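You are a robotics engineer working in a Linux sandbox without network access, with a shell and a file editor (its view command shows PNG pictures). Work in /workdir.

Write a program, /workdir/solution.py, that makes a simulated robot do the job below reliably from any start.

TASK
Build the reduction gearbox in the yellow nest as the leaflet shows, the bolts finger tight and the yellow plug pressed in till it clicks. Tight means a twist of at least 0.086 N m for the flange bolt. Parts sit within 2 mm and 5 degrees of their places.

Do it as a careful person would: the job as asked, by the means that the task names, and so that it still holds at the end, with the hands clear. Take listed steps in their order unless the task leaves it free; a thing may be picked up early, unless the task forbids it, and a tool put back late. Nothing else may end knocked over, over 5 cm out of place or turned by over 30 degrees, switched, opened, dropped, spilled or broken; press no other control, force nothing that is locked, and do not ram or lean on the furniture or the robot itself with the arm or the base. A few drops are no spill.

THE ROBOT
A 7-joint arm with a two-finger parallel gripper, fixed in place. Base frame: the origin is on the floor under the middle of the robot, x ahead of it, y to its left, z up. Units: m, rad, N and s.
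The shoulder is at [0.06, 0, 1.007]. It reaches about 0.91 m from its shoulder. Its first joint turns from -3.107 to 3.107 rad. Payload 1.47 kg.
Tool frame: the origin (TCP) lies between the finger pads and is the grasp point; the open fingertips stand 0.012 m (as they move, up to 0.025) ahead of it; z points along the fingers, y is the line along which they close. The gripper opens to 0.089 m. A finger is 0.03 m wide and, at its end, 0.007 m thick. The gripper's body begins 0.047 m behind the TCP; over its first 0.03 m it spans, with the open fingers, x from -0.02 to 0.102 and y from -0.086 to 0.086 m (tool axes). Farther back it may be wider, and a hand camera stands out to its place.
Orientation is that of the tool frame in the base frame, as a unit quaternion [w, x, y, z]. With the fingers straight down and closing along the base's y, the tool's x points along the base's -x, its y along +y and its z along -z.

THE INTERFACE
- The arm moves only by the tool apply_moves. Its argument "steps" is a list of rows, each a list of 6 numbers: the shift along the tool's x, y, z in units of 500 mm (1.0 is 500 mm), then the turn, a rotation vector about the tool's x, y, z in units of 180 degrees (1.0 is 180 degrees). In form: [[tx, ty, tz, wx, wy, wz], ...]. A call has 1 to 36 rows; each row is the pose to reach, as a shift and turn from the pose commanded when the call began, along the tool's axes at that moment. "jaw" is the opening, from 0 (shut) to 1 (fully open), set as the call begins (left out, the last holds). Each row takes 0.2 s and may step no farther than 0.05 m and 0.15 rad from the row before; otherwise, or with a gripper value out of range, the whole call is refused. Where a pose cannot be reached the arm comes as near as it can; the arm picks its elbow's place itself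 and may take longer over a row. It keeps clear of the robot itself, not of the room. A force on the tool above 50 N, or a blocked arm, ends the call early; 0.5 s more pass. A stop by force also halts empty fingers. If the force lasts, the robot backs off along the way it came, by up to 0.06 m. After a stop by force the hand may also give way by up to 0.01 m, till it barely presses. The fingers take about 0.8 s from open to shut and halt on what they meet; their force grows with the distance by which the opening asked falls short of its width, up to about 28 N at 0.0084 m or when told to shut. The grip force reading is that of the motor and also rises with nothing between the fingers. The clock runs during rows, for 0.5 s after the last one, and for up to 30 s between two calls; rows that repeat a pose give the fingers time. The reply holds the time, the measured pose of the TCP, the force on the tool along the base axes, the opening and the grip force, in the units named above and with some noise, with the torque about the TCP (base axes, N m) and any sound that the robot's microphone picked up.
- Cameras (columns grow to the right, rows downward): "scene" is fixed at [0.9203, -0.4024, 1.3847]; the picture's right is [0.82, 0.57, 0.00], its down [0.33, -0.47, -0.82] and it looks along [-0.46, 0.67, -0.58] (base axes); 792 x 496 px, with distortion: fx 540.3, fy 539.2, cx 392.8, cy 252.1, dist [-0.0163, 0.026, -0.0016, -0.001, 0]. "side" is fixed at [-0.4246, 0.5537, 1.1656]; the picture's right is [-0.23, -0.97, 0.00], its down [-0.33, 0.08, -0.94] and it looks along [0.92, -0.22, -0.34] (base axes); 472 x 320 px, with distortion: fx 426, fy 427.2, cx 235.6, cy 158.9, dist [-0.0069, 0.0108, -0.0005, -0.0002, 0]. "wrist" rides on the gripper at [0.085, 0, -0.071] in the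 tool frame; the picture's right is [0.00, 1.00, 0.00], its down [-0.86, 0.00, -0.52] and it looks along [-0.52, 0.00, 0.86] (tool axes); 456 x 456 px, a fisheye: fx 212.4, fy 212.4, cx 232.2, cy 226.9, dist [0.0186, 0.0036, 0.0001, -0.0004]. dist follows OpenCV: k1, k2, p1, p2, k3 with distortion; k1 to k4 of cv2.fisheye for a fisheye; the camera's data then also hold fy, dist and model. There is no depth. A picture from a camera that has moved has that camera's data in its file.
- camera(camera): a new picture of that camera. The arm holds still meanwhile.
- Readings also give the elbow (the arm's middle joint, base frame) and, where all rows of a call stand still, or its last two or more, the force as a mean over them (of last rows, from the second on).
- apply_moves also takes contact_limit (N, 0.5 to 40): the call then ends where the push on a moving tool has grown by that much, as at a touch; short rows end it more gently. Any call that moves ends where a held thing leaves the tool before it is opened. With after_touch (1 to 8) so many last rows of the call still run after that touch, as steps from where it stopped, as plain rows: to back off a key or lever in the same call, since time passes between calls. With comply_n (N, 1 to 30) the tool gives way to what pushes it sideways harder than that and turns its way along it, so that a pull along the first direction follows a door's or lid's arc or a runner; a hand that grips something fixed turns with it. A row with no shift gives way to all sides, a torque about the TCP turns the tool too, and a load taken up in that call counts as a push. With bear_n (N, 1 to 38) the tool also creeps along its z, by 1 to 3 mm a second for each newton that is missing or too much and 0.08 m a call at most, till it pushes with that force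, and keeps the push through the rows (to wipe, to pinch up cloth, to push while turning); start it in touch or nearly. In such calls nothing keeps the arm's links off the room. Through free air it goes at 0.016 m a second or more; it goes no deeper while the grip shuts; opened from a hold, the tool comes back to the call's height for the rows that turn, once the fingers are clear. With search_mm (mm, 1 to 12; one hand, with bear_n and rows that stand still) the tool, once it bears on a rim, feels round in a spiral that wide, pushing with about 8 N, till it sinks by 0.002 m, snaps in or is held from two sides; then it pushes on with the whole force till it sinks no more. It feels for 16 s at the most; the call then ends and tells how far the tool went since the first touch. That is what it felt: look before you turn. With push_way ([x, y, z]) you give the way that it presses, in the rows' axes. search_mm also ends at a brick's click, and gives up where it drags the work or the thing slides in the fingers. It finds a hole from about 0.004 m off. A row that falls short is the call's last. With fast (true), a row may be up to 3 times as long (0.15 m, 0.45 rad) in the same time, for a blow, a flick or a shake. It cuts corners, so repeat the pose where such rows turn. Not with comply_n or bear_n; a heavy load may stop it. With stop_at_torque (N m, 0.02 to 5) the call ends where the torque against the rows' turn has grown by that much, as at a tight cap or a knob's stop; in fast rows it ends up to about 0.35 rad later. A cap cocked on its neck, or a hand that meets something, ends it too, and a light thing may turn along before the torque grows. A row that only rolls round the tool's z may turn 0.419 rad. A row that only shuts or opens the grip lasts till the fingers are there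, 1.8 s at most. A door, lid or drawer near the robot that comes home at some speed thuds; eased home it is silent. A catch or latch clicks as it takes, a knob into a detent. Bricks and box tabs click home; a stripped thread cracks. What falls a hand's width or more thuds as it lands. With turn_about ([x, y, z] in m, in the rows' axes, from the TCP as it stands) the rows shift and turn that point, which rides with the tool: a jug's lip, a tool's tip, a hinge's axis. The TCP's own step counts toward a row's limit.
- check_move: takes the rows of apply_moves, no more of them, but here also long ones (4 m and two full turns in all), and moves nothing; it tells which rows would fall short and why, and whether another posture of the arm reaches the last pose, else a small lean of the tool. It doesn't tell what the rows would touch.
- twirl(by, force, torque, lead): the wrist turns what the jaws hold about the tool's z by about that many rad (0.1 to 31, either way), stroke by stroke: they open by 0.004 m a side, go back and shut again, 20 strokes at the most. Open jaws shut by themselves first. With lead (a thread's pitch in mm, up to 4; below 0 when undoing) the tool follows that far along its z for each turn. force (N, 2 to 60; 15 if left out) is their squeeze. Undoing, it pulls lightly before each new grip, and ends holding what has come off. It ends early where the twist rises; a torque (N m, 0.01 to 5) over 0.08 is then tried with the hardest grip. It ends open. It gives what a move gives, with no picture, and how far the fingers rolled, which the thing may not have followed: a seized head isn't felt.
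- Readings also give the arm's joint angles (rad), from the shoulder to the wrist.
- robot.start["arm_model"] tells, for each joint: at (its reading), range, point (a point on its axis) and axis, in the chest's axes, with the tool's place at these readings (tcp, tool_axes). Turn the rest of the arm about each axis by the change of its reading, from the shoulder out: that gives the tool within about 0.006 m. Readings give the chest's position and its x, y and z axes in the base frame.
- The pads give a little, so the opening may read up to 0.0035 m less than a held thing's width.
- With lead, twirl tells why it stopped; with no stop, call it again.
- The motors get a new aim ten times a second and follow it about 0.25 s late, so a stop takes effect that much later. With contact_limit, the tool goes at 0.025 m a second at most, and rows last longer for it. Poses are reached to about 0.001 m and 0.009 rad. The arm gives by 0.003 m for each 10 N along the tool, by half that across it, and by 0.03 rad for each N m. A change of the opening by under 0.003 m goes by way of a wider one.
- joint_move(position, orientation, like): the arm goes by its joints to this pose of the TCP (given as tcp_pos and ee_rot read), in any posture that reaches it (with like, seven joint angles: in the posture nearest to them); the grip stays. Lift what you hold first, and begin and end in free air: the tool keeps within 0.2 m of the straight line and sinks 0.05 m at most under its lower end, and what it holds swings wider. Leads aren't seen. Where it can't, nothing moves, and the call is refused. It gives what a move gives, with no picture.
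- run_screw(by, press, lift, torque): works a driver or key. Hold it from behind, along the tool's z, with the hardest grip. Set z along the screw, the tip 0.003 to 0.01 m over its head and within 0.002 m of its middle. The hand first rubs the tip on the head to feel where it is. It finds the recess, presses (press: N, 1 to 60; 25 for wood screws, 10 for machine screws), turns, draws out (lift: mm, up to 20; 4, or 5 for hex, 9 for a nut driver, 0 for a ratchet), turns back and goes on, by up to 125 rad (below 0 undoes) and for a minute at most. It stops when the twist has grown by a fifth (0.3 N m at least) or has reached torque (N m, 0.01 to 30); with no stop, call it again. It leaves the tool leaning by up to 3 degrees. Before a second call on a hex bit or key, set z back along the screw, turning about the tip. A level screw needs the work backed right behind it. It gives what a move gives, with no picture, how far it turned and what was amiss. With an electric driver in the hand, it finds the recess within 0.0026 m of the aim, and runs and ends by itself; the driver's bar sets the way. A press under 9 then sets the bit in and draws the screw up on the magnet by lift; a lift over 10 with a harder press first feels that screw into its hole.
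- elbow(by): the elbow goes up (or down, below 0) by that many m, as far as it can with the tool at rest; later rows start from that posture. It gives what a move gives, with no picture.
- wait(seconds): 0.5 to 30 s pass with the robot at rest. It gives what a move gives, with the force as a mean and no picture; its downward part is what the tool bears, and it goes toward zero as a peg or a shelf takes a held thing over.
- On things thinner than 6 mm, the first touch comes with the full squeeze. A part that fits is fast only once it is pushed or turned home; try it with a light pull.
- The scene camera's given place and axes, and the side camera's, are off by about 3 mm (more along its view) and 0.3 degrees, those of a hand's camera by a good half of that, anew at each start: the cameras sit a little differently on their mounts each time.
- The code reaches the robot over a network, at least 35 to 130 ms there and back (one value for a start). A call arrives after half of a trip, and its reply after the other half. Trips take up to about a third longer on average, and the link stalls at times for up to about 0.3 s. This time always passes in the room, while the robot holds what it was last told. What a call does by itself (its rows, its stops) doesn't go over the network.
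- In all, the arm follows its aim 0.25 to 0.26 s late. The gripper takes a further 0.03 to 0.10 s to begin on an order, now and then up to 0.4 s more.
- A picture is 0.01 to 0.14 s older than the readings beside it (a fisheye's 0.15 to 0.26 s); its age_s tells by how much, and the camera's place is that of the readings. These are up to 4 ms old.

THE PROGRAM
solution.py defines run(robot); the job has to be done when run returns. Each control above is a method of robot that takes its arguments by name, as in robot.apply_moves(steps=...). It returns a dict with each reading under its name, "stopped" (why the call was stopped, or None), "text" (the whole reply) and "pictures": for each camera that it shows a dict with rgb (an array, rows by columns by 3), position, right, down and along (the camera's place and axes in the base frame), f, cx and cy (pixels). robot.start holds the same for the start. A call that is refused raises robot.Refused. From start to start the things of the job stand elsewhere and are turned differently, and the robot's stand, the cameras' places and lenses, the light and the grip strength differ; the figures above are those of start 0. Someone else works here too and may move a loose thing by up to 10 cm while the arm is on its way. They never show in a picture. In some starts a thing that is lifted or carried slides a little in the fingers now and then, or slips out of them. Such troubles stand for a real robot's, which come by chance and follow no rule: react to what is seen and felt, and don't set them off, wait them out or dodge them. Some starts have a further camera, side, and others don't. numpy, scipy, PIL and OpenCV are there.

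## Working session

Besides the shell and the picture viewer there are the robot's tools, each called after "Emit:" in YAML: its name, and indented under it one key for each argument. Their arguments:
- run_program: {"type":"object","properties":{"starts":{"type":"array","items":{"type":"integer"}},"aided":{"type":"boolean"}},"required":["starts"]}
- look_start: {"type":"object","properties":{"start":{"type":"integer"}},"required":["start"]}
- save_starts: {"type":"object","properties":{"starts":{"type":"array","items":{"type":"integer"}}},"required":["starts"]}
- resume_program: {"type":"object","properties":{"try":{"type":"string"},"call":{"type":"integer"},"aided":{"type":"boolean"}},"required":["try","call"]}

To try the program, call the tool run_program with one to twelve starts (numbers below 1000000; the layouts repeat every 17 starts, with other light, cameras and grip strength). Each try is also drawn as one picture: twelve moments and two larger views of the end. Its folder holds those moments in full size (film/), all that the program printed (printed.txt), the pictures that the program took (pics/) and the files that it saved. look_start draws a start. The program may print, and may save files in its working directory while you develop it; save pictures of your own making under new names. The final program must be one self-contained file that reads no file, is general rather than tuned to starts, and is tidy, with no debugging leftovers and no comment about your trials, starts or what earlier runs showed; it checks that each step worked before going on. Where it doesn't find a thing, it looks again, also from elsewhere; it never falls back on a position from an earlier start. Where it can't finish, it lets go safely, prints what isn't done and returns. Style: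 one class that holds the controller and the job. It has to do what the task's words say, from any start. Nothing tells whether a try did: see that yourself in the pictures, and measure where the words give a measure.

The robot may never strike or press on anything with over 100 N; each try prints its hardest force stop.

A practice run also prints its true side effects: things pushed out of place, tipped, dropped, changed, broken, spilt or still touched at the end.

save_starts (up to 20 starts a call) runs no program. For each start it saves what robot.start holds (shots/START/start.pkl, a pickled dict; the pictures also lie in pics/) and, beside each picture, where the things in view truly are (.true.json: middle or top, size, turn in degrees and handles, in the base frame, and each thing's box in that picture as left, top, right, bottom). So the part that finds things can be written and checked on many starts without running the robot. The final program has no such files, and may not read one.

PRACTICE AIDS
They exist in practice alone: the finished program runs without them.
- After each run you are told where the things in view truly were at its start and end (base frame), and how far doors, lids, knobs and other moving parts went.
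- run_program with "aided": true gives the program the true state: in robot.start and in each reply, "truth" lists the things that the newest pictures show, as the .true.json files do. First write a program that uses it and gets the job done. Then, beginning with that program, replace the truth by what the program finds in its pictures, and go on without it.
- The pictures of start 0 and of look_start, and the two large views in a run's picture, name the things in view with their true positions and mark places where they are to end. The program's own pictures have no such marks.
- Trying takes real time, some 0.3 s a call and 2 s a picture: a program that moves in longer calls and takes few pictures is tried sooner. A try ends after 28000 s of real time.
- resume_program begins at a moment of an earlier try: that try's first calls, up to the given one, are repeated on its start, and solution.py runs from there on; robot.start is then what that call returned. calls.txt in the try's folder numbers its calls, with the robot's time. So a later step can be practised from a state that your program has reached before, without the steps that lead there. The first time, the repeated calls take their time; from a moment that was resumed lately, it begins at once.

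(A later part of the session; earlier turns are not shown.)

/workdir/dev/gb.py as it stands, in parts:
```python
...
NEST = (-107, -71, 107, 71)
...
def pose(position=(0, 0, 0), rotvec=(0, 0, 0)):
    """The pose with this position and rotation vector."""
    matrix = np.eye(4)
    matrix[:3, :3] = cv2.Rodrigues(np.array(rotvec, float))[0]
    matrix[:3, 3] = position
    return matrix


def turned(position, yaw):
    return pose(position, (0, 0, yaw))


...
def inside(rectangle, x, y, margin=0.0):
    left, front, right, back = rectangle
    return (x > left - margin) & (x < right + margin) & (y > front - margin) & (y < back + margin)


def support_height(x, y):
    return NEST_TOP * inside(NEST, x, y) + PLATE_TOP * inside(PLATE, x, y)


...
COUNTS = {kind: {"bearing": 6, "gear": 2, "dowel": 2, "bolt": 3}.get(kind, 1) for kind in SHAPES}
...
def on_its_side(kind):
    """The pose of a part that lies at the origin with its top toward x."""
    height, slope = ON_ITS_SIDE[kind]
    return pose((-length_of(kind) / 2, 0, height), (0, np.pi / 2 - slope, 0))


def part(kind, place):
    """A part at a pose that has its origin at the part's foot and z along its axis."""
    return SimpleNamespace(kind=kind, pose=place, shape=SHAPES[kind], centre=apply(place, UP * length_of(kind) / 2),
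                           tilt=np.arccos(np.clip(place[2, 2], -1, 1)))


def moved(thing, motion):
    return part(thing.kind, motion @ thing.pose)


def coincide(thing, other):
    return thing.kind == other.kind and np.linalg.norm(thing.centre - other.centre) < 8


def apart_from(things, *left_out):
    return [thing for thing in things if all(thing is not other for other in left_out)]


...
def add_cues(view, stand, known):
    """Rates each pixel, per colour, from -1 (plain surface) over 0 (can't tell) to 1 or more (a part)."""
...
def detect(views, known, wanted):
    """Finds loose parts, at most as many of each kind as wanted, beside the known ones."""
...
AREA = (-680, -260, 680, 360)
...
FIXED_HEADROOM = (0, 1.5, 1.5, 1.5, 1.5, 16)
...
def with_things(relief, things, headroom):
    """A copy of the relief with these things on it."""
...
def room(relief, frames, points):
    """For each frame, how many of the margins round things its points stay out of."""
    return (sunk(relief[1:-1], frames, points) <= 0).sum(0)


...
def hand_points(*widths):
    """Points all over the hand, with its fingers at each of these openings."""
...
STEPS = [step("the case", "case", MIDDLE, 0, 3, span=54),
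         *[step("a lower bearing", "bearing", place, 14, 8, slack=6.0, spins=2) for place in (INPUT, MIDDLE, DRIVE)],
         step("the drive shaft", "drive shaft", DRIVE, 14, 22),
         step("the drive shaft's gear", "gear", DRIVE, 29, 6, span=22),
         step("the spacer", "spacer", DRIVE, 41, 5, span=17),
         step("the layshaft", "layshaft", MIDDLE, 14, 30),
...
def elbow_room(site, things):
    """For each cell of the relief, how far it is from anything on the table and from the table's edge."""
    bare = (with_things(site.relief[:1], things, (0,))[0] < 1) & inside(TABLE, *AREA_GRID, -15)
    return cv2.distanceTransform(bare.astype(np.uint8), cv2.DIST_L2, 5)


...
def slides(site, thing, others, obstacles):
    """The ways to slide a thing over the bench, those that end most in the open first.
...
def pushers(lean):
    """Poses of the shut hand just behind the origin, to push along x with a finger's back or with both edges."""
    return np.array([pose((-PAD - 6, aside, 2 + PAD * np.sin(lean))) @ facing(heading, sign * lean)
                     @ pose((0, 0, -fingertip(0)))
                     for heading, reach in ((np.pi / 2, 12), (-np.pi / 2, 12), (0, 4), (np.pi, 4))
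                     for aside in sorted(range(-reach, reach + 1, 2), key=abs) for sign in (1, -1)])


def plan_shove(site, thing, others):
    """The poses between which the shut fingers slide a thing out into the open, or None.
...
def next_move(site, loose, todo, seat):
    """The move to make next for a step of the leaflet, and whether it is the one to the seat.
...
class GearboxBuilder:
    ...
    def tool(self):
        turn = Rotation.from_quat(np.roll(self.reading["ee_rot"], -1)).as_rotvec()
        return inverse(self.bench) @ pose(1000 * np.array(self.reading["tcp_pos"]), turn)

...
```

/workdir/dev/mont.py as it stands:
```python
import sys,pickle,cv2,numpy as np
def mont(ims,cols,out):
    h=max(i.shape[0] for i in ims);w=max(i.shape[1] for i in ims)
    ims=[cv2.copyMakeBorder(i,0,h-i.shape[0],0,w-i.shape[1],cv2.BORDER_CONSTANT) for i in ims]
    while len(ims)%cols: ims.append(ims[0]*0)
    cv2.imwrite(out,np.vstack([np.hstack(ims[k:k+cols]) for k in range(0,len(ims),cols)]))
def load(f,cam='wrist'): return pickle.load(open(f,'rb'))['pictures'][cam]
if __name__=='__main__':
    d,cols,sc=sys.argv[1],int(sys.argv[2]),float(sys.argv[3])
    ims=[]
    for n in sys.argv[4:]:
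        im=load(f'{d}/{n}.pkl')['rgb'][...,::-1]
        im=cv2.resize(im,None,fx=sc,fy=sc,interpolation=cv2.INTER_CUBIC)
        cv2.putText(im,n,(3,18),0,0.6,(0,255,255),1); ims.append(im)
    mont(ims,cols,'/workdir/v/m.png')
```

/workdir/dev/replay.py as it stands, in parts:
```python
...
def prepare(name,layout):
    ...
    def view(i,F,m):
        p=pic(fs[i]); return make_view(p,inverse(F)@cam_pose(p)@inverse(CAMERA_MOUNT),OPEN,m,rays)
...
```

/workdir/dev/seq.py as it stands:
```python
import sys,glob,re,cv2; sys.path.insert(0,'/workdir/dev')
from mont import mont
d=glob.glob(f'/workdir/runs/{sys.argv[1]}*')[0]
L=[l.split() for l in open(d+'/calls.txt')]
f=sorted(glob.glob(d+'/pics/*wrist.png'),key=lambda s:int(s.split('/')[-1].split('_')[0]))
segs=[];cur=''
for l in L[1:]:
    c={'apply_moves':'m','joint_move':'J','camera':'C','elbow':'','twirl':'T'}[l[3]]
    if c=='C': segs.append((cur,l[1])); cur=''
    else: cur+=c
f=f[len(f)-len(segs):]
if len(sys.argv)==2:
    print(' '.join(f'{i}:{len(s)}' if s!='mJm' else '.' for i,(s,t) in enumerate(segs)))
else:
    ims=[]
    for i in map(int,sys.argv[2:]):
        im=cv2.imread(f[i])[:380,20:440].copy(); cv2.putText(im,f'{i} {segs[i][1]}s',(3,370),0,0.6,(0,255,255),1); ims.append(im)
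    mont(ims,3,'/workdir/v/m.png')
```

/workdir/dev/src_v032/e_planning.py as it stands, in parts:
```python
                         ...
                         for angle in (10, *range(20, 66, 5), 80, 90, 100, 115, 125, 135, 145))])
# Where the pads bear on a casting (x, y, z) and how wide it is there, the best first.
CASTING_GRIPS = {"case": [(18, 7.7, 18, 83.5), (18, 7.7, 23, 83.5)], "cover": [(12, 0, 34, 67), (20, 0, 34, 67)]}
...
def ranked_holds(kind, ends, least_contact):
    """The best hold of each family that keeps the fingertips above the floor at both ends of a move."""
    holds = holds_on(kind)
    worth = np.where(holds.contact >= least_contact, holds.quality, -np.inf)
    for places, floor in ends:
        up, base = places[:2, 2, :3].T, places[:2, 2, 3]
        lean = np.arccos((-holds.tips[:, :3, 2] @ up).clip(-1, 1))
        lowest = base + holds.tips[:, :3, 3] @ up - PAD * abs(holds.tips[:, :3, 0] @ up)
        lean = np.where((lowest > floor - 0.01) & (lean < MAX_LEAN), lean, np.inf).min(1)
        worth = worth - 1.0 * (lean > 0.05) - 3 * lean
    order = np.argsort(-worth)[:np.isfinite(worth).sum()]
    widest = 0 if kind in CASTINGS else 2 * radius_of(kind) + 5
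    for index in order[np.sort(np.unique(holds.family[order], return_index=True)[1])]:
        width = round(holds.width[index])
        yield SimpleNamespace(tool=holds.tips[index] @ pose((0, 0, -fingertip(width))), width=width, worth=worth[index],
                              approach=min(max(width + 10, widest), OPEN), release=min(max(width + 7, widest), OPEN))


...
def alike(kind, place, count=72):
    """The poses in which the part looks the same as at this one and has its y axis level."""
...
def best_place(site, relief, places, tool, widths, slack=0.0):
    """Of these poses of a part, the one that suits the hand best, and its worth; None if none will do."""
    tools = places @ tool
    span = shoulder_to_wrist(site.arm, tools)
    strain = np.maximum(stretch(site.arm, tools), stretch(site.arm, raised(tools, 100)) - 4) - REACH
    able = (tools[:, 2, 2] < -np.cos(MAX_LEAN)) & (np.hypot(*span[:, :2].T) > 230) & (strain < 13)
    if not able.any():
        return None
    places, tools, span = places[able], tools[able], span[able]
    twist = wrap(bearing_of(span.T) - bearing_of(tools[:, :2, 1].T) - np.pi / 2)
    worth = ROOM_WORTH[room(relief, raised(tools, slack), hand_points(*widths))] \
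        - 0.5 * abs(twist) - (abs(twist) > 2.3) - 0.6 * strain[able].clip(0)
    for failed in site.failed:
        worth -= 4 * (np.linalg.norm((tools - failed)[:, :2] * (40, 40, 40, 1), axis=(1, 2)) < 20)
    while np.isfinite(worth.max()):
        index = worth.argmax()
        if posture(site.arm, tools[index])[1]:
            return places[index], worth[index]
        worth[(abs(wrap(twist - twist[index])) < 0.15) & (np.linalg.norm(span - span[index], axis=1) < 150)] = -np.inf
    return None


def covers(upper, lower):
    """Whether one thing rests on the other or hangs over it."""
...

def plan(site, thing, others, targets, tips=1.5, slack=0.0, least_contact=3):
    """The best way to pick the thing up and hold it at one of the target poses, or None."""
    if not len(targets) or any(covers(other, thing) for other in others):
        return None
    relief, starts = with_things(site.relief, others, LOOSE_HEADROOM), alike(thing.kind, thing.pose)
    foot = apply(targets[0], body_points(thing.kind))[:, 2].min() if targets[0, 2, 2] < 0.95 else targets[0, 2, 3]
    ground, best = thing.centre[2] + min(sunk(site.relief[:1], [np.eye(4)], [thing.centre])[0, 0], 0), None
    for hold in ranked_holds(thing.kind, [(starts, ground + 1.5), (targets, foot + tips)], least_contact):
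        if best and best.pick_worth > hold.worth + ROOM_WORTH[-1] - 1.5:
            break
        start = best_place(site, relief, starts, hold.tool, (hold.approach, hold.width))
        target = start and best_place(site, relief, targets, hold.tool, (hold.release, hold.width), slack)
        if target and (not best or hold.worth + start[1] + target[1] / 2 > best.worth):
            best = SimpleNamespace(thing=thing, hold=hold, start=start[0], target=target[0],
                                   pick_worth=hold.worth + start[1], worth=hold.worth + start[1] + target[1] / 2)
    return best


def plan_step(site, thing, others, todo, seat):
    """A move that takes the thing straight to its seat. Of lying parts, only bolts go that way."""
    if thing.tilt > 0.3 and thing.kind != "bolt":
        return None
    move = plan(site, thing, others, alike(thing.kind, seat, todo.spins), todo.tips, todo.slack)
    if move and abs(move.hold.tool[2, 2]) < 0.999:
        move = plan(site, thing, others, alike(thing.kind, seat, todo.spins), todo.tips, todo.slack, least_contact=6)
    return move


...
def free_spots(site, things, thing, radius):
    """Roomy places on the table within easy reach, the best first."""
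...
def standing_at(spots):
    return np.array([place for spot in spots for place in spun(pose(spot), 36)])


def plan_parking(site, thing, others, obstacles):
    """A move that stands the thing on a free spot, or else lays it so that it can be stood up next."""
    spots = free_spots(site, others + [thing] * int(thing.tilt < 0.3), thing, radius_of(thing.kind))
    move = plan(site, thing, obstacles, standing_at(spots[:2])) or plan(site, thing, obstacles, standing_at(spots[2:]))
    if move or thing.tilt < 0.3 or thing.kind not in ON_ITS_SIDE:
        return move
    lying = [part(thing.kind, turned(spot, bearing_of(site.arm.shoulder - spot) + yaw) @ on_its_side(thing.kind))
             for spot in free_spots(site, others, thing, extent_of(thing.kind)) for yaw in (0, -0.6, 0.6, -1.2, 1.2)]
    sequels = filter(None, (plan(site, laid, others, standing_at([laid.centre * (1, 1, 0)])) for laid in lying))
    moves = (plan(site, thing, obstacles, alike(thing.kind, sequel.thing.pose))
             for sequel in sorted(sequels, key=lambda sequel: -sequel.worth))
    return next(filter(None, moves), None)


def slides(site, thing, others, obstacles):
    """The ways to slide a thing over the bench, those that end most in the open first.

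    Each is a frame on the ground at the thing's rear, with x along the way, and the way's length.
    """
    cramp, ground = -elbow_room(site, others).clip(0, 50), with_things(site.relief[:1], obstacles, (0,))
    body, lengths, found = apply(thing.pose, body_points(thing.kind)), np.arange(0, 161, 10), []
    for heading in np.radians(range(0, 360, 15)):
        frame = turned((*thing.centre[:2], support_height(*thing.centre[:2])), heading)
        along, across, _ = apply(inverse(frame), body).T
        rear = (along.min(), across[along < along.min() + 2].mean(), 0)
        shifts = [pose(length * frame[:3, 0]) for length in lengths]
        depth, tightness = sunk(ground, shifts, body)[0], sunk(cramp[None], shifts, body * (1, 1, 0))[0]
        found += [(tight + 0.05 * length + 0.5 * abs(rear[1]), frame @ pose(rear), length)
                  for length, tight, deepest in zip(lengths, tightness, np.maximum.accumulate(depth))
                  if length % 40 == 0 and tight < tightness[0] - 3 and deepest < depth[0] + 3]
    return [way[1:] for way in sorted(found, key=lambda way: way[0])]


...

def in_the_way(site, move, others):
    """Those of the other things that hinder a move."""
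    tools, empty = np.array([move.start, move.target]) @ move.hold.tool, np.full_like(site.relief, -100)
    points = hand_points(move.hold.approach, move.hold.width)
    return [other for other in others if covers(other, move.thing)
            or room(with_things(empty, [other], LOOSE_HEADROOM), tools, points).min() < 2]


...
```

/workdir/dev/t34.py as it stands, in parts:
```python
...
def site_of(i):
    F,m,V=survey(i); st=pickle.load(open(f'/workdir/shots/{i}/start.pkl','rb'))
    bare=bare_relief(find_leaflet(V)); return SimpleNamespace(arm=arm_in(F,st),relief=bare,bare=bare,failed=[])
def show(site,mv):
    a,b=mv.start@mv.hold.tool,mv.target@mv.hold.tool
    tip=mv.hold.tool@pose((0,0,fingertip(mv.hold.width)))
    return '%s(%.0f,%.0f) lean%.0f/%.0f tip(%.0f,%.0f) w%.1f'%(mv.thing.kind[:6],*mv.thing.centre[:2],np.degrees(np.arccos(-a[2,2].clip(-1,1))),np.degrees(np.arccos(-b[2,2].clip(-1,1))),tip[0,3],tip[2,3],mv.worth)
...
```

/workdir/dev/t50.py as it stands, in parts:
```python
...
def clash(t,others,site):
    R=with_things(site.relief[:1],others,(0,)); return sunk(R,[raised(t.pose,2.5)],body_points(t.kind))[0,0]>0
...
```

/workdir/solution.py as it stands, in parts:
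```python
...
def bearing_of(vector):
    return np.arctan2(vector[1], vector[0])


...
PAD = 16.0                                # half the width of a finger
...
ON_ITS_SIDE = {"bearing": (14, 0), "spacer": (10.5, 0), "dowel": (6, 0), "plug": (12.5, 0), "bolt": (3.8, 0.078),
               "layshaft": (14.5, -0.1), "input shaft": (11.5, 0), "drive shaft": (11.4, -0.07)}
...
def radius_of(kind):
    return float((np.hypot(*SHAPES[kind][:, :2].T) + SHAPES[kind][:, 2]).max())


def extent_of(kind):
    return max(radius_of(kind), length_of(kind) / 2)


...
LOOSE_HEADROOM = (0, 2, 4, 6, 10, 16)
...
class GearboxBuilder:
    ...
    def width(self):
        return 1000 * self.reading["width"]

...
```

View /workdir/v/m.png

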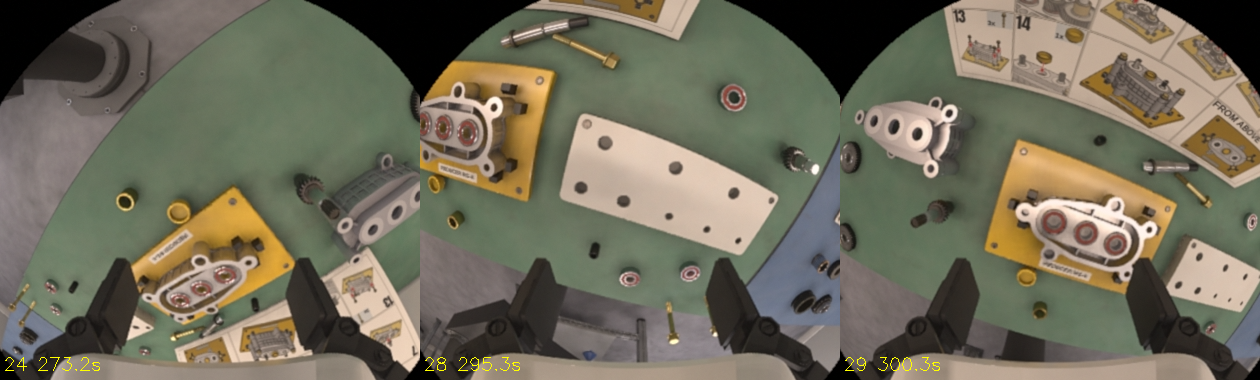

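```bash
cd /workdir && cat dev/t50.py; ls data/bad*; grep -n "BODY_BOXES =" -A22 src/*.py | cut -d- -f3-; nproc; sed -n 1,30p dev/t34.py
```

```text
# landing near the pick place, slid off fixtures: how often is there no plan?
from t34 import *
def clash(t,others,site):
    R=with_things(site.relief[:1],others,(0,)); return sunk(R,[raised(t.pose,2.5)],body_points(t.kind))[0,0]>0
def cases(seed,N):
  rng=np.random.default_rng(seed); 
  for i in rng.permutation(17)[:6]:
    site=site_of(int(i))
    for trial in range(N):
        loose=[part(k,p) for k,p in pickle.load(open(f'data/found{i}.pkl','rb'))]
        k=int(rng.choice([4,6,7,9,13,14,16,17,18,19])); case=pose((0,0,12)); built=[]
        for todo in STEPS[:k+1]:
            c=sorted((t for t in loose if t.kind==todo.kind),key=lambda t:np.linalg.norm(t.centre-site.arm.shoulder))
            loose=apart_from(loose,*c[:1])
            if todo is not STEPS[k]: built.append(part(todo.kind,case@todo.seat))
        if not c: continue
        site.relief=with_things(site.bare,built,FIXED_HEADROOM)
        loose=[t for t in loose if t.kind!=todo.kind and not inside(NEST,*t.centre[:2])]
        for _ in range(100):
            xy=c[0].centre[:2]+rng.normal(0,40,2); yaw=rng.uniform(0,7)
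            mk=lambda xy,yaw,h:part(todo.kind,turned((*xy,h),yaw)@on_its_side(todo.kind))
            h=support_height(*xy); t=mk(xy,yaw,h)
            if not inside(TABLE,*xy,-20) or xy[1]>130: continue
            if not clash(t,loose+built,site): break
            opts=sorted(((np.hypot(dx,dy)+25*abs(dw),dx,dy,dw) for dx in range(-21,22,3) for dy in range(-21,22,3) for dw in np.arange(-.9,.91,.15)))
            R=with_things(site.relief[:1],loose,(0,)); P=body_points(t.kind)
            S=sunk(R,[raised(turned((xy[0]+dx,xy[1]+dy,h),yaw+dw)@on_its_side(todo.kind),2.5) for _,dx,dy,dw in opts],P)[0]
            if (S<=0).any():
                _,dx,dy,dw=opts[np.argmax(S<=0)]; t=mk(xy+(dx,dy),yaw+dw,h)
                if support_height(*t.centre[:2])==h: break
        yield int(i),site,k,todo,t,loose,c[0]
if __name__=='__main__':
  tot={};bad=[]
  for i,site,k,todo,t,loose,src in cases(int(sys.argv[1]),int(sys.argv[2])):
    loose=loose+[t]; l0=loose; case=pose((0,0,12))
    for n in range(8):
        mv,final=next_move(site,loose,todo,case@todo.seat)
        if mv is None or final: break
        loose=apart_from(loose,mv.thing)+[part(mv.thing.kind,mv.target)]
    a=tot.setdefault(t.kind,[0,0]); a[0]+=1; a[1]+=not final
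    if not final:
        print('L',i,'step',k,t.kind,t.centre.round(),'axis',t.pose[:3,2].round(1),'from',src.centre[:2].round(),'n',n,flush=True)
        bad.append((i,k,[(o.kind,o.pose) for o in l0]))
  print(tot); pickle.dump(bad,open(f'data/bad{sys.argv[1]}.pkl','wb'))
data/bad0.pkl
data/bad2.pkl
data/bad207_23.pkl
data/bad207_35.pkl
data/bad207_47.pkl
75, -47), (-38, 38, 0, 53, -170, -75), (-59, -38, 0, 18, -120, -81),
              (74, 111, 0, 15, -101, -66), (38, 74, 0, 7, -128, -92), (-50, 50, 0, 55, -290, -170)]

# ------------------------------------------------------------------- pictures


def distort(lens, x, y, z):
    """Pixel coordinates of points given in a camera's own frame."""
    k = [float(value) for value in lens["dist"]]
    if lens["model"] == "fisheye":
        radius = np.sqrt(x * x + y * y) + 1e-6
        angle = np.arctan2(radius, z)
        square = angle * angle
        scale = angle * (1 + square * (k[0] + square * (k[1] + square * (k[2] + square * k[3])))) / radius
    else:
        square = (x * x + y * y) / (z * z)
        scale = (1 + square * (k[0] + square * k[1])) / z
    return x * scale * lens["f"] + lens["cx"], y * scale * lens["fy"] + lens["cy"]


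def project(view, points):
    local = (np.asarray(points, np.float32) - view.pose[:3, 3].astype(np.float32)) \
        @ view.pose[:3, :3].astype(np.float32)
2
from ds import *
def site_of(i):
    F,m,V=survey(i); st=pickle.load(open(f'/workdir/shots/{i}/start.pkl','rb'))
    bare=bare_relief(find_leaflet(V)); return SimpleNamespace(arm=arm_in(F,st),relief=bare,bare=bare,failed=[])
def show(site,mv):
    a,b=mv.start@mv.hold.tool,mv.target@mv.hold.tool
    tip=mv.hold.tool@pose((0,0,fingertip(mv.hold.width)))
    return '%s(%.0f,%.0f) lean%.0f/%.0f tip(%.0f,%.0f) w%.1f'%(mv.thing.kind[:6],*mv.thing.centre[:2],np.degrees(np.arccos(-a[2,2].clip(-1,1))),np.degrees(np.arccos(-b[2,2].clip(-1,1))),tip[0,3],tip[2,3],mv.worth)
def play(site,loose,verbose):
    built=[]; case=pose((0,0,12)); out=[]; n=0
    for todo in STEPS:
        for k in range(8):
            mv,final=next_move(site,loose,todo,case@todo.seat); n+=1
            if mv is None: return out+['FAIL '+todo.name+str([(t.centre.round(),round(t.tilt,1)) for t in loose if t.kind==todo.kind])],n
            if verbose or not final or abs(mv.hold.tool[2,2])<.999 or mv.worth<8: out.append(('' if final else 'PARK ')+show(site,mv)+('' if final else '->(%.0f,%.0f)'%tuple(mv.target[:2,3])))
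            loose=apart_from(loose,mv.thing)
            if final: built.append(part(todo.kind,mv.target)); site.relief=with_things(site.bare,built,FIXED_HEADROOM); break
            loose.append(part(mv.thing.kind,mv.target))
        else: return out+['LOOP '+todo.name],n
    return out,n
if __name__=='__main__':
  for i in map(int,sys.argv[2:]):
    site=site_of(i); t=time.time(); loose=[part(k,p) for k,p in pickle.load(open(f'data/found{i}.pkl','rb'))]
    out,n=play(site,loose,sys.argv[1]=='v'); print(i,'%d moves %.0fs'%(n,time.time()-t),' | '.join(out),flush=True)
```

```bash
cd /workdir && cat > dev/t60.py <<'E'
# cramped landings: generate cases (gen) or play them (play)
from t34 import *
from t50 import clash
case=pose((0,0,12))
def gen(seed,N):
  rng=np.random.default_rng(seed); out=[]
  for i in rng.permutation(17)[:8]:
    site=site_of(int(i)); n=0
    while n<N:
        loose=[part(k,p) for k,p in pickle.load(open(f'data/found{i}.pkl','rb'))]
        k=int(rng.choice([2,4,4,6,7,9,13,16,17,19])); built=[]
        for todo in STEPS[:k+1]:
            c=sorted((t for t in loose if t.kind==todo.kind),key=lambda t:np.linalg.norm(t.centre-site.arm.shoulder))
            loose=apart_from(loose,*c[:1])
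            if todo is not STEPS[k]: built.append(part(todo.kind,case@todo.seat))
        site.relief=with_things(site.bare,built,FIXED_HEADROOM)
        loose=[t for t in loose if t.kind!=todo.kind and not inside(NEST,*t.centre[:2])]
        for _ in range(200):
            xy=np.array([rng.uniform(-200,380),rng.uniform(-110,150)]); h=support_height(*xy)
            t=part(todo.kind,turned((*xy,h),rng.uniform(0,7))@on_its_side(todo.kind))
            if clash(t,loose+built,site) or (h and rng.random()<.7) : continue
            if elbow_room(site,[])[int(xy[1])-AREA[1],int(xy[0])-AREA[0]]<40: out.append((int(i),k,[(o.kind,o.pose) for o in loose+[t]])); n+=1; break
  pickle.dump(out,open(f'data/cr{seed}.pkl','wb'))
def play(f,only=None):
  sites={}; res=[]
  for j,(i,k,L) in enumerate(pickle.load(open(f,'rb'))):
    if only and j not in only: continue
    if i not in sites: sites={i:site_of(i)}
    site=sites[i]; loose=[part(*a) for a in L]; t1=loose[-1]; todo=STEPS[k]; t0=time.time()
    site.relief=with_things(site.bare,[part(s.kind,case@s.seat) for s in STEPS[:k]],FIXED_HEADROOM); out=[]; final=False
    for n in range(8):
        mv,final=next_move(site,loose,todo,case@todo.seat)
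        if mv is None:
            t=[o for o in loose if o.kind==todo.kind][-1]; s=plan_shove(site,t,apart_from(loose,t))
            if s is None: break
            d=s[1][:3,3]-s[0][:3,3]; d*=1-7/np.linalg.norm(d); u=moved(t,pose(d)); u=moved(u,pose((0,0,support_height(*u.centre[:2])-support_height(*t.centre[:2]))))
            loose=apart_from(loose,t)+[u]; out.append('SHOVE')
        else:
            a=mv.start@mv.hold.tool; out.append(mv.thing.kind[:3]+('~%.0f'%np.degrees(np.arcsin(a[2,1])) if abs(a[2,1])>.03 else ''))
            if final: break
            loose=apart_from(loose,mv.thing)+[part(mv.thing.kind,mv.target)]
    res.append(final)
    if not final or only or any('~' in o or 'SH' in o for o in out): print(j,'L',i,k,t1.kind,t1.centre.round(),t1.pose[:3,2].round(1),'ok' if final else 'FAIL',*out,'%.0fs'%(time.time()-t0),flush=True)
  print(sum(res),'of',len(res))
if __name__=='__main__':
    if sys.argv[1]=='gen': gen(int(sys.argv[2]),int(sys.argv[3]))
    else: play(sys.argv[2],[int(a) for a in sys.argv[3:]])
E
(timeout 550 sh -c 'python3 dev/t60.py gen 1 7 && python3 dev/t60.py play data/cr1.pkl' > v/cr1.txt 2>&1 &) ; timeout 550 sh -c 'python3 dev/t60.py gen 2 7 && python3 dev/t60.py play data/cr2.pkl' > v/cr2.txt 2>&1; sleep 5; cat v/cr1.txt v/cr2.txt
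```

```text
11 L 10 6 spacer [352. -70.  10.] [-0.9 -0.4  0. ] ok SHOVE spa spa spa 19s
14 L 14 2 bearing [197. -69.  14.] [-0.9  0.4  0. ] ok SHOVE inp bea bea bea 79s
19 L 14 13 dowel [202. -67.   6.] [1.  0.2 0. ] ok SHOVE dow dow dow 16s
20 L 14 17 bolt [125.  51.   7.] [-0.2  1.   0.1] FAIL SHOVE 63s
23 L 15 4 drive shaft [185. -68.   8.] [-1.   0.  -0.1] FAIL 31s
25 L 15 6 spacer [271. 145.  10.] [0.2 1.  0. ] ok SHOVE spa spa spa 16s
26 L 15 19 plug [-55. -84.  12.] [-1.  -0.2  0. ] ok SHOVE plu plu 41s
0 L 6 9 input shaft [-15. 130.  12.] [-1.  -0.2  0. ] ok SHOVE SHOVE inp inp 55s
8 L 15 4 drive shaft [188. 125.   8.] [ 1.  -0.2 -0.1] ok SHOVE dri dri 35s
9 L 15 4 drive shaft [-32. -83.   8.] [ 1.   0.  -0.1] ok SHOVE dri dri 32s
16 L 7 2 bearing [263.  50.  14.] [-0.4  0.9  0. ] ok SHOVE bea bea bea 54s
21 L 10 4 drive shaft [150. 128.   8.] [ 1.   0.2 -0.1] ok SHOVE dri dri dri 37s
22 L 10 9 input shaft [246.  62.  12.] [ 0.9 -0.3  0. ] FAIL 36s
27 L 10 7 layshaft [227.  54.  12.] [ 1.   0.1 -0.1] FAIL 28s
30 L 2 4 drive shaft [133. -20.   8.] [ 0.2 -1.  -0.1] FAIL 29s
31 L 2 2 bearing [-191.  122.   14.] [ 1. -0.  0.] ok SHOVE bea bea bea 40s
35 L 11 4 drive shaft [-136.  128.    8.] [ 1.  -0.  -0.1] ok SHOVE dri dri dri 52s
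```

```bash
cd /workdir && pkill -f t60.py; python3 - <<'E'
p='src/e_planning.py'; s=open(p).read()
s=s.replace('''        lowest = base + holds.tips[:, :3, 3] @ up - PAD * abs(holds.tips[:, :3, 0] @ up)
''','''        lowest = base + holds.tips[:, :3, 3] @ up - PAD * abs(holds.tips[:, :3, 0] @ up) \\
            - (holds.width[:, None] / 2 + 12) * abs(holds.tips[:, :3, 1] @ up)
''')
old=s[s.index('def plan(site'):s.index('def plan_step')]
new='''def plan(site, thing, others, targets, tips=1.5, slack=0.0, least_contact=3, roll=0.0):
    """The best way to pick the thing up and hold it at one of the target poses, or None.

    With a roll, the hand is tipped about the axis of a part that lies on its side.
    """
    if not len(targets) or any(covers(other, thing) for other in others):
        return None
    relief = with_things(site.relief, others, LOOSE_HEADROOM)
    starts = alike(thing.kind, thing.pose) @ turned((0, 0, 0), roll)
'''+old[old.index('    foot = apply'):]
s=s.replace(old,new)
old=s[s.index('def plan_parking'):s.index('def slides')]
new='''def plan_parking(site, thing, others, obstacles):
    """A move that stands the thing on a free spot, or else lays it so that it can be stood up next."""
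    spots = free_spots(site, others + [thing] * int(thing.tilt < 0.3), thing, radius_of(thing.kind))
    move = plan(site, thing, obstacles, standing_at(spots[:2])) or plan(site, thing, obstacles, standing_at(spots[2:]))
    if move or thing.tilt < 0.3 or thing.kind not in ON_ITS_SIDE:
        return move
    lying = [part(thing.kind, turned(spot, bearing_of(site.arm.shoulder - spot) + yaw) @ on_its_side(thing.kind))
             for spot in free_spots(site, others, thing, extent_of(thing.kind)) for yaw in (0, -0.6, 0.6, -1.2, 1.2)]
    sequels = filter(None, (plan(site, laid, others, standing_at([laid.centre * (1, 1, 0)])) for laid in lying))
    sequels = sorted(sequels, key=lambda sequel: -sequel.worth)
    moves = (plan(site, thing, obstacles, alike(thing.kind, sequel.thing.pose), roll=roll)
             for roll, sequel in [*product([0], sequels), *product(ROLLS, sequels[:2])])
    return next(filter(None, moves), None)


'''
s=s.replace(old,new)
s=s.replace('''# Where the pads bear on a casting''','''ROLLS = (0.12, -0.12, 0.22, -0.22, 0.32, -0.32)
# Where the pads bear on a casting''')
open(p,'w').write(s)
E
cat build.sh; ./build.sh; md5sum solution.py; cat > dev/t61.py <<'E'
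from t34 import *
site,L,case=pickle.load(open(sys.argv[1],'rb')); todo=STEPS[int(sys.argv[2])]
for n in range(6):
    t0=time.time(); mv,final=next_move(site,L,todo,case@todo.seat)
    if mv is None: print('none'); break
    a=mv.start@mv.hold.tool
    print(show(site,mv),a[:3,3].round(),a[:3,2].round(2),'->',mv.target[:3,3].round(),final,'%.0fs'%(time.time()-t0))
    if final: break
    L=apart_from(L,mv.thing)+[part(mv.thing.kind,mv.target)]
E
python3 dev/t61.py data/bad207_23.pkl 4
```

```text
#!/bin/sh
# build.sh [dev]: joins the parts into solution.py
cd /workdir; cat src/[a-y]_*.py > dev/gb.py
if [ "$1" = dev ]; then cat dev/gb.py src/z_shim.py > solution.py; elif [ "$1" = final ]; then cp dev/gb.py solution.py; fi
40c2474b51d57079ddebfcad51a6b9b2  solution.py
drive (80,111) lean32/31 tip(-4,50) w3.0 [ 76. 106.  34.] [ 0.43  0.3  -0.85] -> [-148. -108.   11.] False 16s
drive (-110,-130) lean44/50 tip(-4,46) w13.3 [ -93. -140.   31.] [-0.6   0.35 -0.72] -> [  60. -130.    0.] False 0s
drive (60,-130) lean0/0 tip(0,46) w23.4 [  60. -130.   71.] [ 0. -0. -1.] -> [38.  0. 26.] True 0s
```

```bash
cd /workdir && (timeout 560 python3 dev/t60.py play data/cr1.pkl 11 14 19 20 23 25 26 > v/cr1.txt 2>&1 &) ; timeout 560 python3 dev/t60.py play data/cr2.pkl 0 8 9 16 21 22 27 30 31 35 > v/cr2.txt 2>&1; sleep 5; cat v/cr1.txt v/cr2.txt
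```

```text
11 L 10 6 spacer [352. -70.  10.] [-0.9 -0.4  0. ] ok SHOVE spa spa spa 27s
14 L 14 2 bearing [197. -69.  14.] [-0.9  0.4  0. ] ok SHOVE inp bea bea bea 87s
19 L 14 13 dowel [202. -67.   6.] [1.  0.2 0. ] ok SHOVE dow dow dow 19s
20 L 14 17 bolt [125.  51.   7.] [-0.2  1.   0.1] ok bol~-7 bol bol 19s
23 L 15 4 drive shaft [185. -68.   8.] [-1.   0.  -0.1] FAIL 41s
25 L 15 6 spacer [271. 145.  10.] [0.2 1.  0. ] ok spa~-13 spa spa 9s
26 L 15 19 plug [-55. -84.  12.] [-1.  -0.2  0. ] ok plu~18 plu plu 24s
6 of 7
0 L 6 9 input shaft [-15. 130.  12.] [-1.  -0.2  0. ] ok SHOVE inp~-7 inp inp 55s
8 L 15 4 drive shaft [188. 125.   8.] [ 1.  -0.2 -0.1] ok SHOVE dri dri 42s
9 L 15 4 drive shaft [-32. -83.   8.] [ 1.   0.  -0.1] ok SHOVE dri dri 40s
16 L 7 2 bearing [263.  50.  14.] [-0.4  0.9  0. ] ok SHOVE bea bea bea 56s
21 L 10 4 drive shaft [150. 128.   8.] [ 1.   0.2 -0.1] ok dri~7 dri dri 16s
22 L 10 9 input shaft [246.  62.  12.] [ 0.9 -0.3  0. ] ok inp~7 inp inp 18s
27 L 10 7 layshaft [227.  54.  12.] [ 1.   0.1 -0.1] FAIL 37s
30 L 2 4 drive shaft [133. -20.   8.] [ 0.2 -1.  -0.1] FAIL 33s
31 L 2 2 bearing [-191.  122.   14.] [ 1. -0.  0.] ok SHOVE bea bea bea 46s
35 L 11 4 drive shaft [-136.  128.    8.] [ 1.  -0.  -0.1] ok SHOVE dri dri dri 47s
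8 of 10
```

```bash
cd /workdir && sed -n 24,50p src/a_base.py; cat > dev/t62.py <<'E'
from t60 import *
i,k,L=pickle.load(open(sys.argv[1],'rb'))[int(sys.argv[2])]; site=site_of(i); loose=[part(*a) for a in L]; t=loose[-1]; others=loose[:-1]
site.relief=with_things(site.bare,[part(s.kind,case@s.seat) for s in STEPS[:k]],FIXED_HEADROOM)
large=[o for o in others if extent_of(o.kind)>25]
S=slides(site,t,others,large); print(t.centre,t.pose[:3,2].round(2),[(round(np.degrees(bearing_of(f[:3,0]))),l) for f,l in S])
relief,crowded=(with_things(site.relief,things,LOOSE_HEADROOM) for things in (large,others+[t]))
for frame,length in S[:6]:
  for lean in (0,.1,.2,.35):
    tools=frame@pushers(lean); a=(room(crowded,tools,hand_points(0))>0).sum()
    for shift in np.linspace(0,length+7,length//6):
        tools=tools[room(relief,pose(shift*frame[:3,0])@tools,hand_points(0))>0]
    print(a,len(tools),end=' | ')
  print()
R=with_things(site.relief[:1],loose,(0,))[0]; x,y=t.centre[:2].astype(int)-AREA[:2]
im=cv2.applyColorMap((R[max(y-130,0):y+130,x-160:x+160].clip(0,64)*3.9).astype(np.uint8)[::-1],cv2.COLORMAP_JET); cv2.imwrite(f'v/r{sys.argv[2]}.png',cv2.resize(im,(426,346)))
E
python3 dev/t62.py data/cr1.pkl 23; python3 dev/t62.py data/cr2.pkl 27;  python3 dev/t62.py data/cr2.pkl 30; python3 -c "
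import cv2,numpy as np
cv2.imwrite('/workdir/v/m.png',np.hstack([cv2.imread(f'/workdir/v/r{i}.png') for i in (23,27,30)]))"
```

```text
# ------------------------------------------------------------------ the bench

TABLE_HEIGHT = 730.0
NEST_TOP, PLATE_TOP = 12.0, 21.7
TABLE = (-447, -203, 447, 342)            # rectangles: left, front, right, back
NEST = (-107, -71, 107, 71)
PLATE = (147, -51, 377, 39)
LABEL = (-38, -69, 38, -51)
LEAFLET_WIDTH, LEAFLET_SLOPE, LEAFLET_TOP = 420.0, 1.73, 265.0
POSTS = [(-86.5, 0), (-70, 16), (-70, -16), (68, 46), (68, -46), (85, 30), (85, -30)]
POST_TOP = 29.0
# Screws and holes that serve as calibration marks: x, y, z, radius.
MARKS = np.array(
    [(x, y, NEST_TOP + 0.2, 4.0) for x in (-96, 96) for y in (-60, 60)]
    + [(x, y, PLATE_TOP, 6.5) for x, y in ((177, 19), (247, 19), (167, -31), (212, -31))]
    + [(x, -31, PLATE_TOP, 4.3) for x in (262, 310, 358)])

# ------------------------------------------------------------------- geometry


def pose(position=(0, 0, 0), rotvec=(0, 0, 0)):
    """The pose with this position and rotation vector."""
    matrix = np.eye(4)
    matrix[:3, :3] = cv2.Rodrigues(np.array(rotvec, float))[0]
    matrix[:3, 3] = position
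    return matrix
[185.46 -68.24   8.34] [-1.    0.05 -0.07] [(-60, np.int64(80)), (-45, np.int64(80)), (-75, np.int64(80)), (-60, np.int64(40)), (-75, np.int64(40))]
8 0 | 4 0 | 2 0 | 4 0 | 
16 0 | 8 0 | 8 0 | 6 0 | 
0 0 | 0 0 | 0 0 | 0 0 | 
8 0 | 4 0 | 2 0 | 4 0 | 
0 0 | 0 0 | 0 0 | 0 0 | 
[226.78  53.55  11.65] [ 0.99  0.08 -0.1 ] [(135, np.int64(40)), (150, np.int64(40)), (165, np.int64(40)), (120, np.int64(40)), (105, np.int64(40)), (15, np.int64(80)), (135, np.int64(80)), (165, np.int64(160)), (120, np.int64(80))]
0 0 | 0 0 | 0 0 | 0 0 | 
0 0 | 0 0 | 0 0 | 0 0 | 
4 0 | 0 0 | 0 0 | 0 0 | 
0 0 | 0 0 | 0 0 | 0 0 | 
0 0 | 0 0 | 0 0 | 0 0 | 
0 0 | 0 0 | 0 0 | 0 0 | 
[133.39 -20.42   8.34] [ 0.22 -0.97 -0.07] []
```

View /workdir/v/m.png

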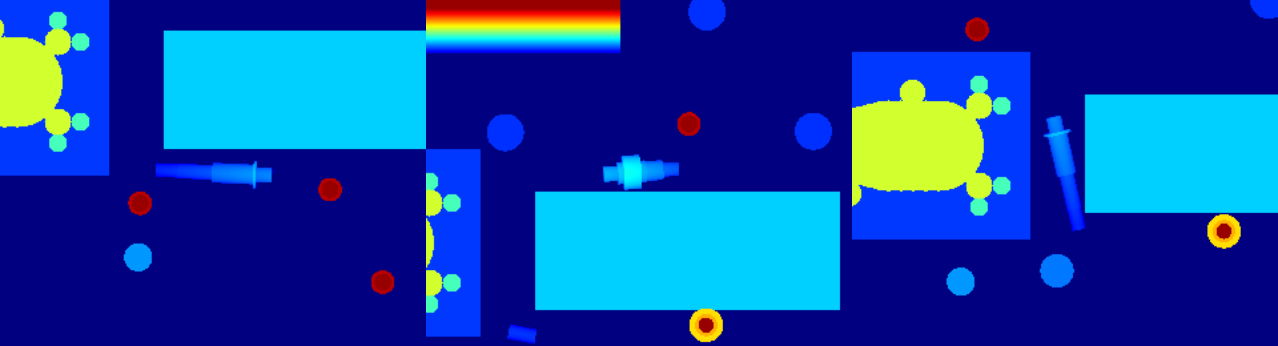

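```bash
cd /workdir && python3 - <<'E'
p='src/e_planning.py'; s=open(p).read()
s=s.replace('''least_contact=3, roll=0.0):
    """The best way to pick the thing up and hold it at one of the target poses, or None.

    With a roll, the hand is tipped about the axis of a part that lies on its side.
    """''','''least_contact=3, skew=(0, 0)):
    """The best way to pick the thing up and hold it at one of the target poses, or None."""''')
s=s.replace('''    relief = with_things(site.relief, others, LOOSE_HEADROOM)
    starts = alike(thing.kind, thing.pose) @ turned((0, 0, 0), roll)
''','''    relief, starts = with_things(site.relief, others, LOOSE_HEADROOM), alike(thing.kind, thing.pose)
    starts = pose(skew[0] * starts[0, :3, 1]) @ starts @ turned((0, 0, 0), skew[1])
''')
s=s.replace('''    moves = (plan(site, thing, obstacles, alike(thing.kind, sequel.thing.pose), roll=roll)
             for roll, sequel in [*product([0], sequels), *product(ROLLS, sequels[:2])])
''','''    moves = (plan(site, thing, obstacles, alike(thing.kind, sequel.thing.pose), skew=skew)
             for skew, sequel in [*product(SKEWS[:1], sequels), *product(SKEWS[1:], sequels[:1])])
''')
s=s.replace('''ROLLS = (0.12, -0.12, 0.22, -0.22, 0.32, -0.32)
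''','''# In a tight spot the hand takes a lying part off centre (mm) and tipped about the part's axis (rad).
SKEWS = sorted(product((0, 3.5, -3.5, 6, -6), (0, 0.15, -0.15, 0.3, -0.3)),
               key=lambda skew: abs(skew[0]) + 16 * abs(skew[1]))
''')
s=s.replace('''def in_the_way(site, move, others):''','''def plan_clearing(site, thing, others):
    """A move that takes the nearest neighbour away from a thing, or None."""
    near = sorted(others, key=lambda other: np.linalg.norm(other.centre - thing.centre))
    near = takewhile(lambda other: np.linalg.norm(other.centre - thing.centre) < 80 + extent_of(thing.kind), near)
    ring = [moved(thing, pose((x, y, 0))) for x, y in product((-80, 0, 80), repeat=2)]
    moves = (plan_parking(site, other, apart_from(others, other) + ring, apart_from(others, other) + [thing])
             for other in near)
    return next(filter(None, moves), None)


def in_the_way(site, move, others):''')
open(p,'w').write(s)
p='dev/t60.py'; s=open(p).read()
s=s.replace('''            if s is None: break
''','''            if s is None:
                mv=plan_clearing(site,t,apart_from(loose,t))
                if mv is None: break
                out.append('CLEAR'+mv.thing.kind[:3]); loose=apart_from(loose,mv.thing)+[part(mv.thing.kind,mv.target)]; continue
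''').replace('''else ''))
            if final''','''else '')+('+%.0f'%d if (d:=np.linalg.norm(part(mv.thing.kind,mv.start).centre-mv.thing.centre))>1 else ''))
            if final''').replace("'SH' in o","'SH' in o or 'CL' in o or '+' in o")
open(p,'w').write(s)
E
./build.sh; (timeout 560 python3 dev/t60.py play data/cr1.pkl 11 14 19 20 23 25 26 > v/cr1.txt 2>&1 &) ; timeout 560 python3 dev/t60.py play data/cr2.pkl 27 30 0 8 9 16 21 22 31 35 > v/cr2.txt 2>&1; sleep 5; cat v/cr1.txt v/cr2.txt
```

```text
11 L 10 6 spacer [352. -70.  10.] [-0.9 -0.4  0. ] ok spa~-17+4 spa spa 12s
14 L 14 2 bearing [197. -69.  14.] [-0.9  0.4  0. ] ok SHOVE bea+3 bea bea 68s
19 L 14 13 dowel [202. -67.   6.] [1.  0.2 0. ] ok SHOVE dow dow dow 19s
20 L 14 17 bolt [125.  51.   7.] [-0.2  1.   0.1] ok bol~-9 bol bol 17s
23 L 15 4 drive shaft [185. -68.   8.] [-1.   0.  -0.1] ok dow bol bol CLEARbol SHOVE dri+4 dri dri 195s
25 L 15 6 spacer [271. 145.  10.] [0.2 1.  0. ] ok spa+3 spa spa 8s
26 L 15 19 plug [-55. -84.  12.] [-1.  -0.2  0. ] ok plu~17 plu plu 20s
7 of 7
0 L 6 9 input shaft [-15. 130.  12.] [-1.  -0.2  0. ] ok inp~-17+6 inp inp 34s
8 L 15 4 drive shaft [188. 125.   8.] [ 1.  -0.2 -0.1] ok bea dri+6 dri dri 53s
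9 L 15 4 drive shaft [-32. -83.   8.] [ 1.   0.  -0.1] ok SHOVE dri dri 39s
16 L 7 2 bearing [263.  50.  14.] [-0.4  0.9  0. ] ok bea~9+3 bea bea 15s
21 L 10 4 drive shaft [150. 128.   8.] [ 1.   0.2 -0.1] ok bea dri~9+6 dri dri 37s
22 L 10 9 input shaft [246.  62.  12.] [ 0.9 -0.3  0. ] ok inp~9 inp inp 16s
27 L 10 7 layshaft [227.  54.  12.] [ 1.   0.1 -0.1] ok CLEARbol SHOVE lay~-17 lay lay 98s
30 L 2 4 drive shaft [133. -20.   8.] [ 0.2 -1.  -0.1] ok plu dri+6 dri dri 50s
31 L 2 2 bearing [-191.  122.   14.] [ 1. -0.  0.] ok bea~9+6 bea bea 17s
35 L 11 4 drive shaft [-136.  128.    8.] [ 1.  -0.  -0.1] ok cov dri~17+6 dri dri 59s
10 of 10
```

```bash
cd /workdir && python3 - <<'E'
p='src/e_planning.py'; s=open(p).read()
s=s.replace('''    for failed in site.failed:
        worth -= 4 * (np.linalg.norm((tools - failed)[:, :2] * (40, 40, 40, 1), axis=(1, 2)) < 20)
''','''    misses = sum(np.linalg.norm((tools - failed)[:, :2] * (40, 40, 40, 1), axis=(1, 2)) < 20 for failed in site.failed)
    worth -= np.where(misses < 2, 4 * misses, np.inf)
''')
open(p,'w').write(s)
E
for s in 153 171 225; do python3 dev/seq.py 032_start$s | cut -c1-260; done; ls runs/032_start171/pics | head -5; ls runs/032_start171/film
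```

```text
0:5 . . . . . . . . . . . . 13:10 . 15:11 . 17:11 18:8 19:11 . 21:8 . . . . . . . . . . . . 34:11 . 36:11 . 38:11 . 40:11 . 42:11 . 44:11 . 46:11 . 48:12 49:8 50:11 . 52:11 . 54:11 . 56:10 . 58:11 . 60:8 . . . . . . . . . . . . 73:13 74:9 75:12 . 77:11 . 79:11
. . . . . . . . . . . . . 13:10 . 15:10 . 17:11 . 19:11 20:8 21:8 . . . . . . . . . . . . 34:11 . 36:11 . 38:11 . 40:7 41:8 42:11 . 44:11 . 46:11 . 48:11 . 50:11 . 52:11 53:4 54:11 . 56:11 . 58:11 . 60:11 . 62:11 . 64:11 . 66:11 67:11 68:17 69:15 70:7 71:11
. . . . . . . . . . . . . 13:10 . 15:11 . 17:11 18:8 19:11 . 21:9 . . . . . . . . . . . . 34:11 . 36:11 . 38:11 . 40:11 . 42:11 . 44:11 . 46:11 . 48:11 . 50:11 51:4 52:12 . 54:11 . 56:11 . 58:11 . 60:11 . 62:11 . 64:11 65:11 66:15 67:15 68:7 69:11
000_scene.json
000_scene.png
000_side.json
000_side.png
000_wrist.json
00_0s.png
01_31s.png
02_65s.png
03_138s.png
04_192s.png
05_275s.png
06_361s.png
07_498s.png
08_689s.png
09_880s.png
10_1092s.png
11_1286s.png
```

```bash
cd /workdir && cat > dev/t63.py <<'E'
from replay import *
run,layout,pk=sys.argv[1],int(sys.argv[2]),int(sys.argv[3])
R=prepare(run,layout); off=int(sys.argv[4]) if len(sys.argv)>4 else 0
def det(a,n):
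    case=pose((0,0,12)); built=[part(s.kind,case@s.seat) for s in STEPS[:n]]
    V=[R.view(i) for i in range(a,a+12)]
    for v in V: add_cues(v,R.stand,built)
    return detect(V,built,{k:c-sum(t.kind==k for t in built) for k,c in COUNTS.items()})
A,B=det(0,0),det(pk+1,3)
v=R.view(pk); print('tool at look',v.tool[:3,3].round())
for t in A:
    if not any(coincide(t,o) and np.linalg.norm(t.centre-o.centre)<2 for o in B): print(' gone',t.kind,t.centre.round())
for t in B:
    if not any(coincide(t,o) and np.linalg.norm(t.centre-o.centre)<2 for o in A): print(' new',t.kind,t.centre.round())
E
./build.sh; (python3 dev/t63.py 032_start153 0 19 > v/a.txt 2>&1 &); python3 dev/t63.py 032_start171 1 19; sleep 8; cat v/a.txt; python3 dev/seq.py 032_start171 18 19 20
```

```text
tool at look [-38.  -1. 129.]
 gone case [-156. -129.   13.]
 gone bearing [ 100. -142.    6.]
 gone bearing [ 216. -168.    6.]
 gone dowel [-0. -5. 23.]
 gone input shaft [ 68. -63.  56.]
 new dowel [  40. -120.   11.]
 new input shaft [ 231. -100.   44.]
tool at look [  1.  -0. 124.]
 gone case [-228. -117.   13.]
 gone bearing [ 189. -130.    6.]
 gone bearing [ 303. -143.    6.]
 gone bearing [ 104. -105.    6.]
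 gone input shaft [-17. -13.  56.]
 new bearing [ 134. -149.    6.]
 new input shaft [  10. -130.   44.]
```

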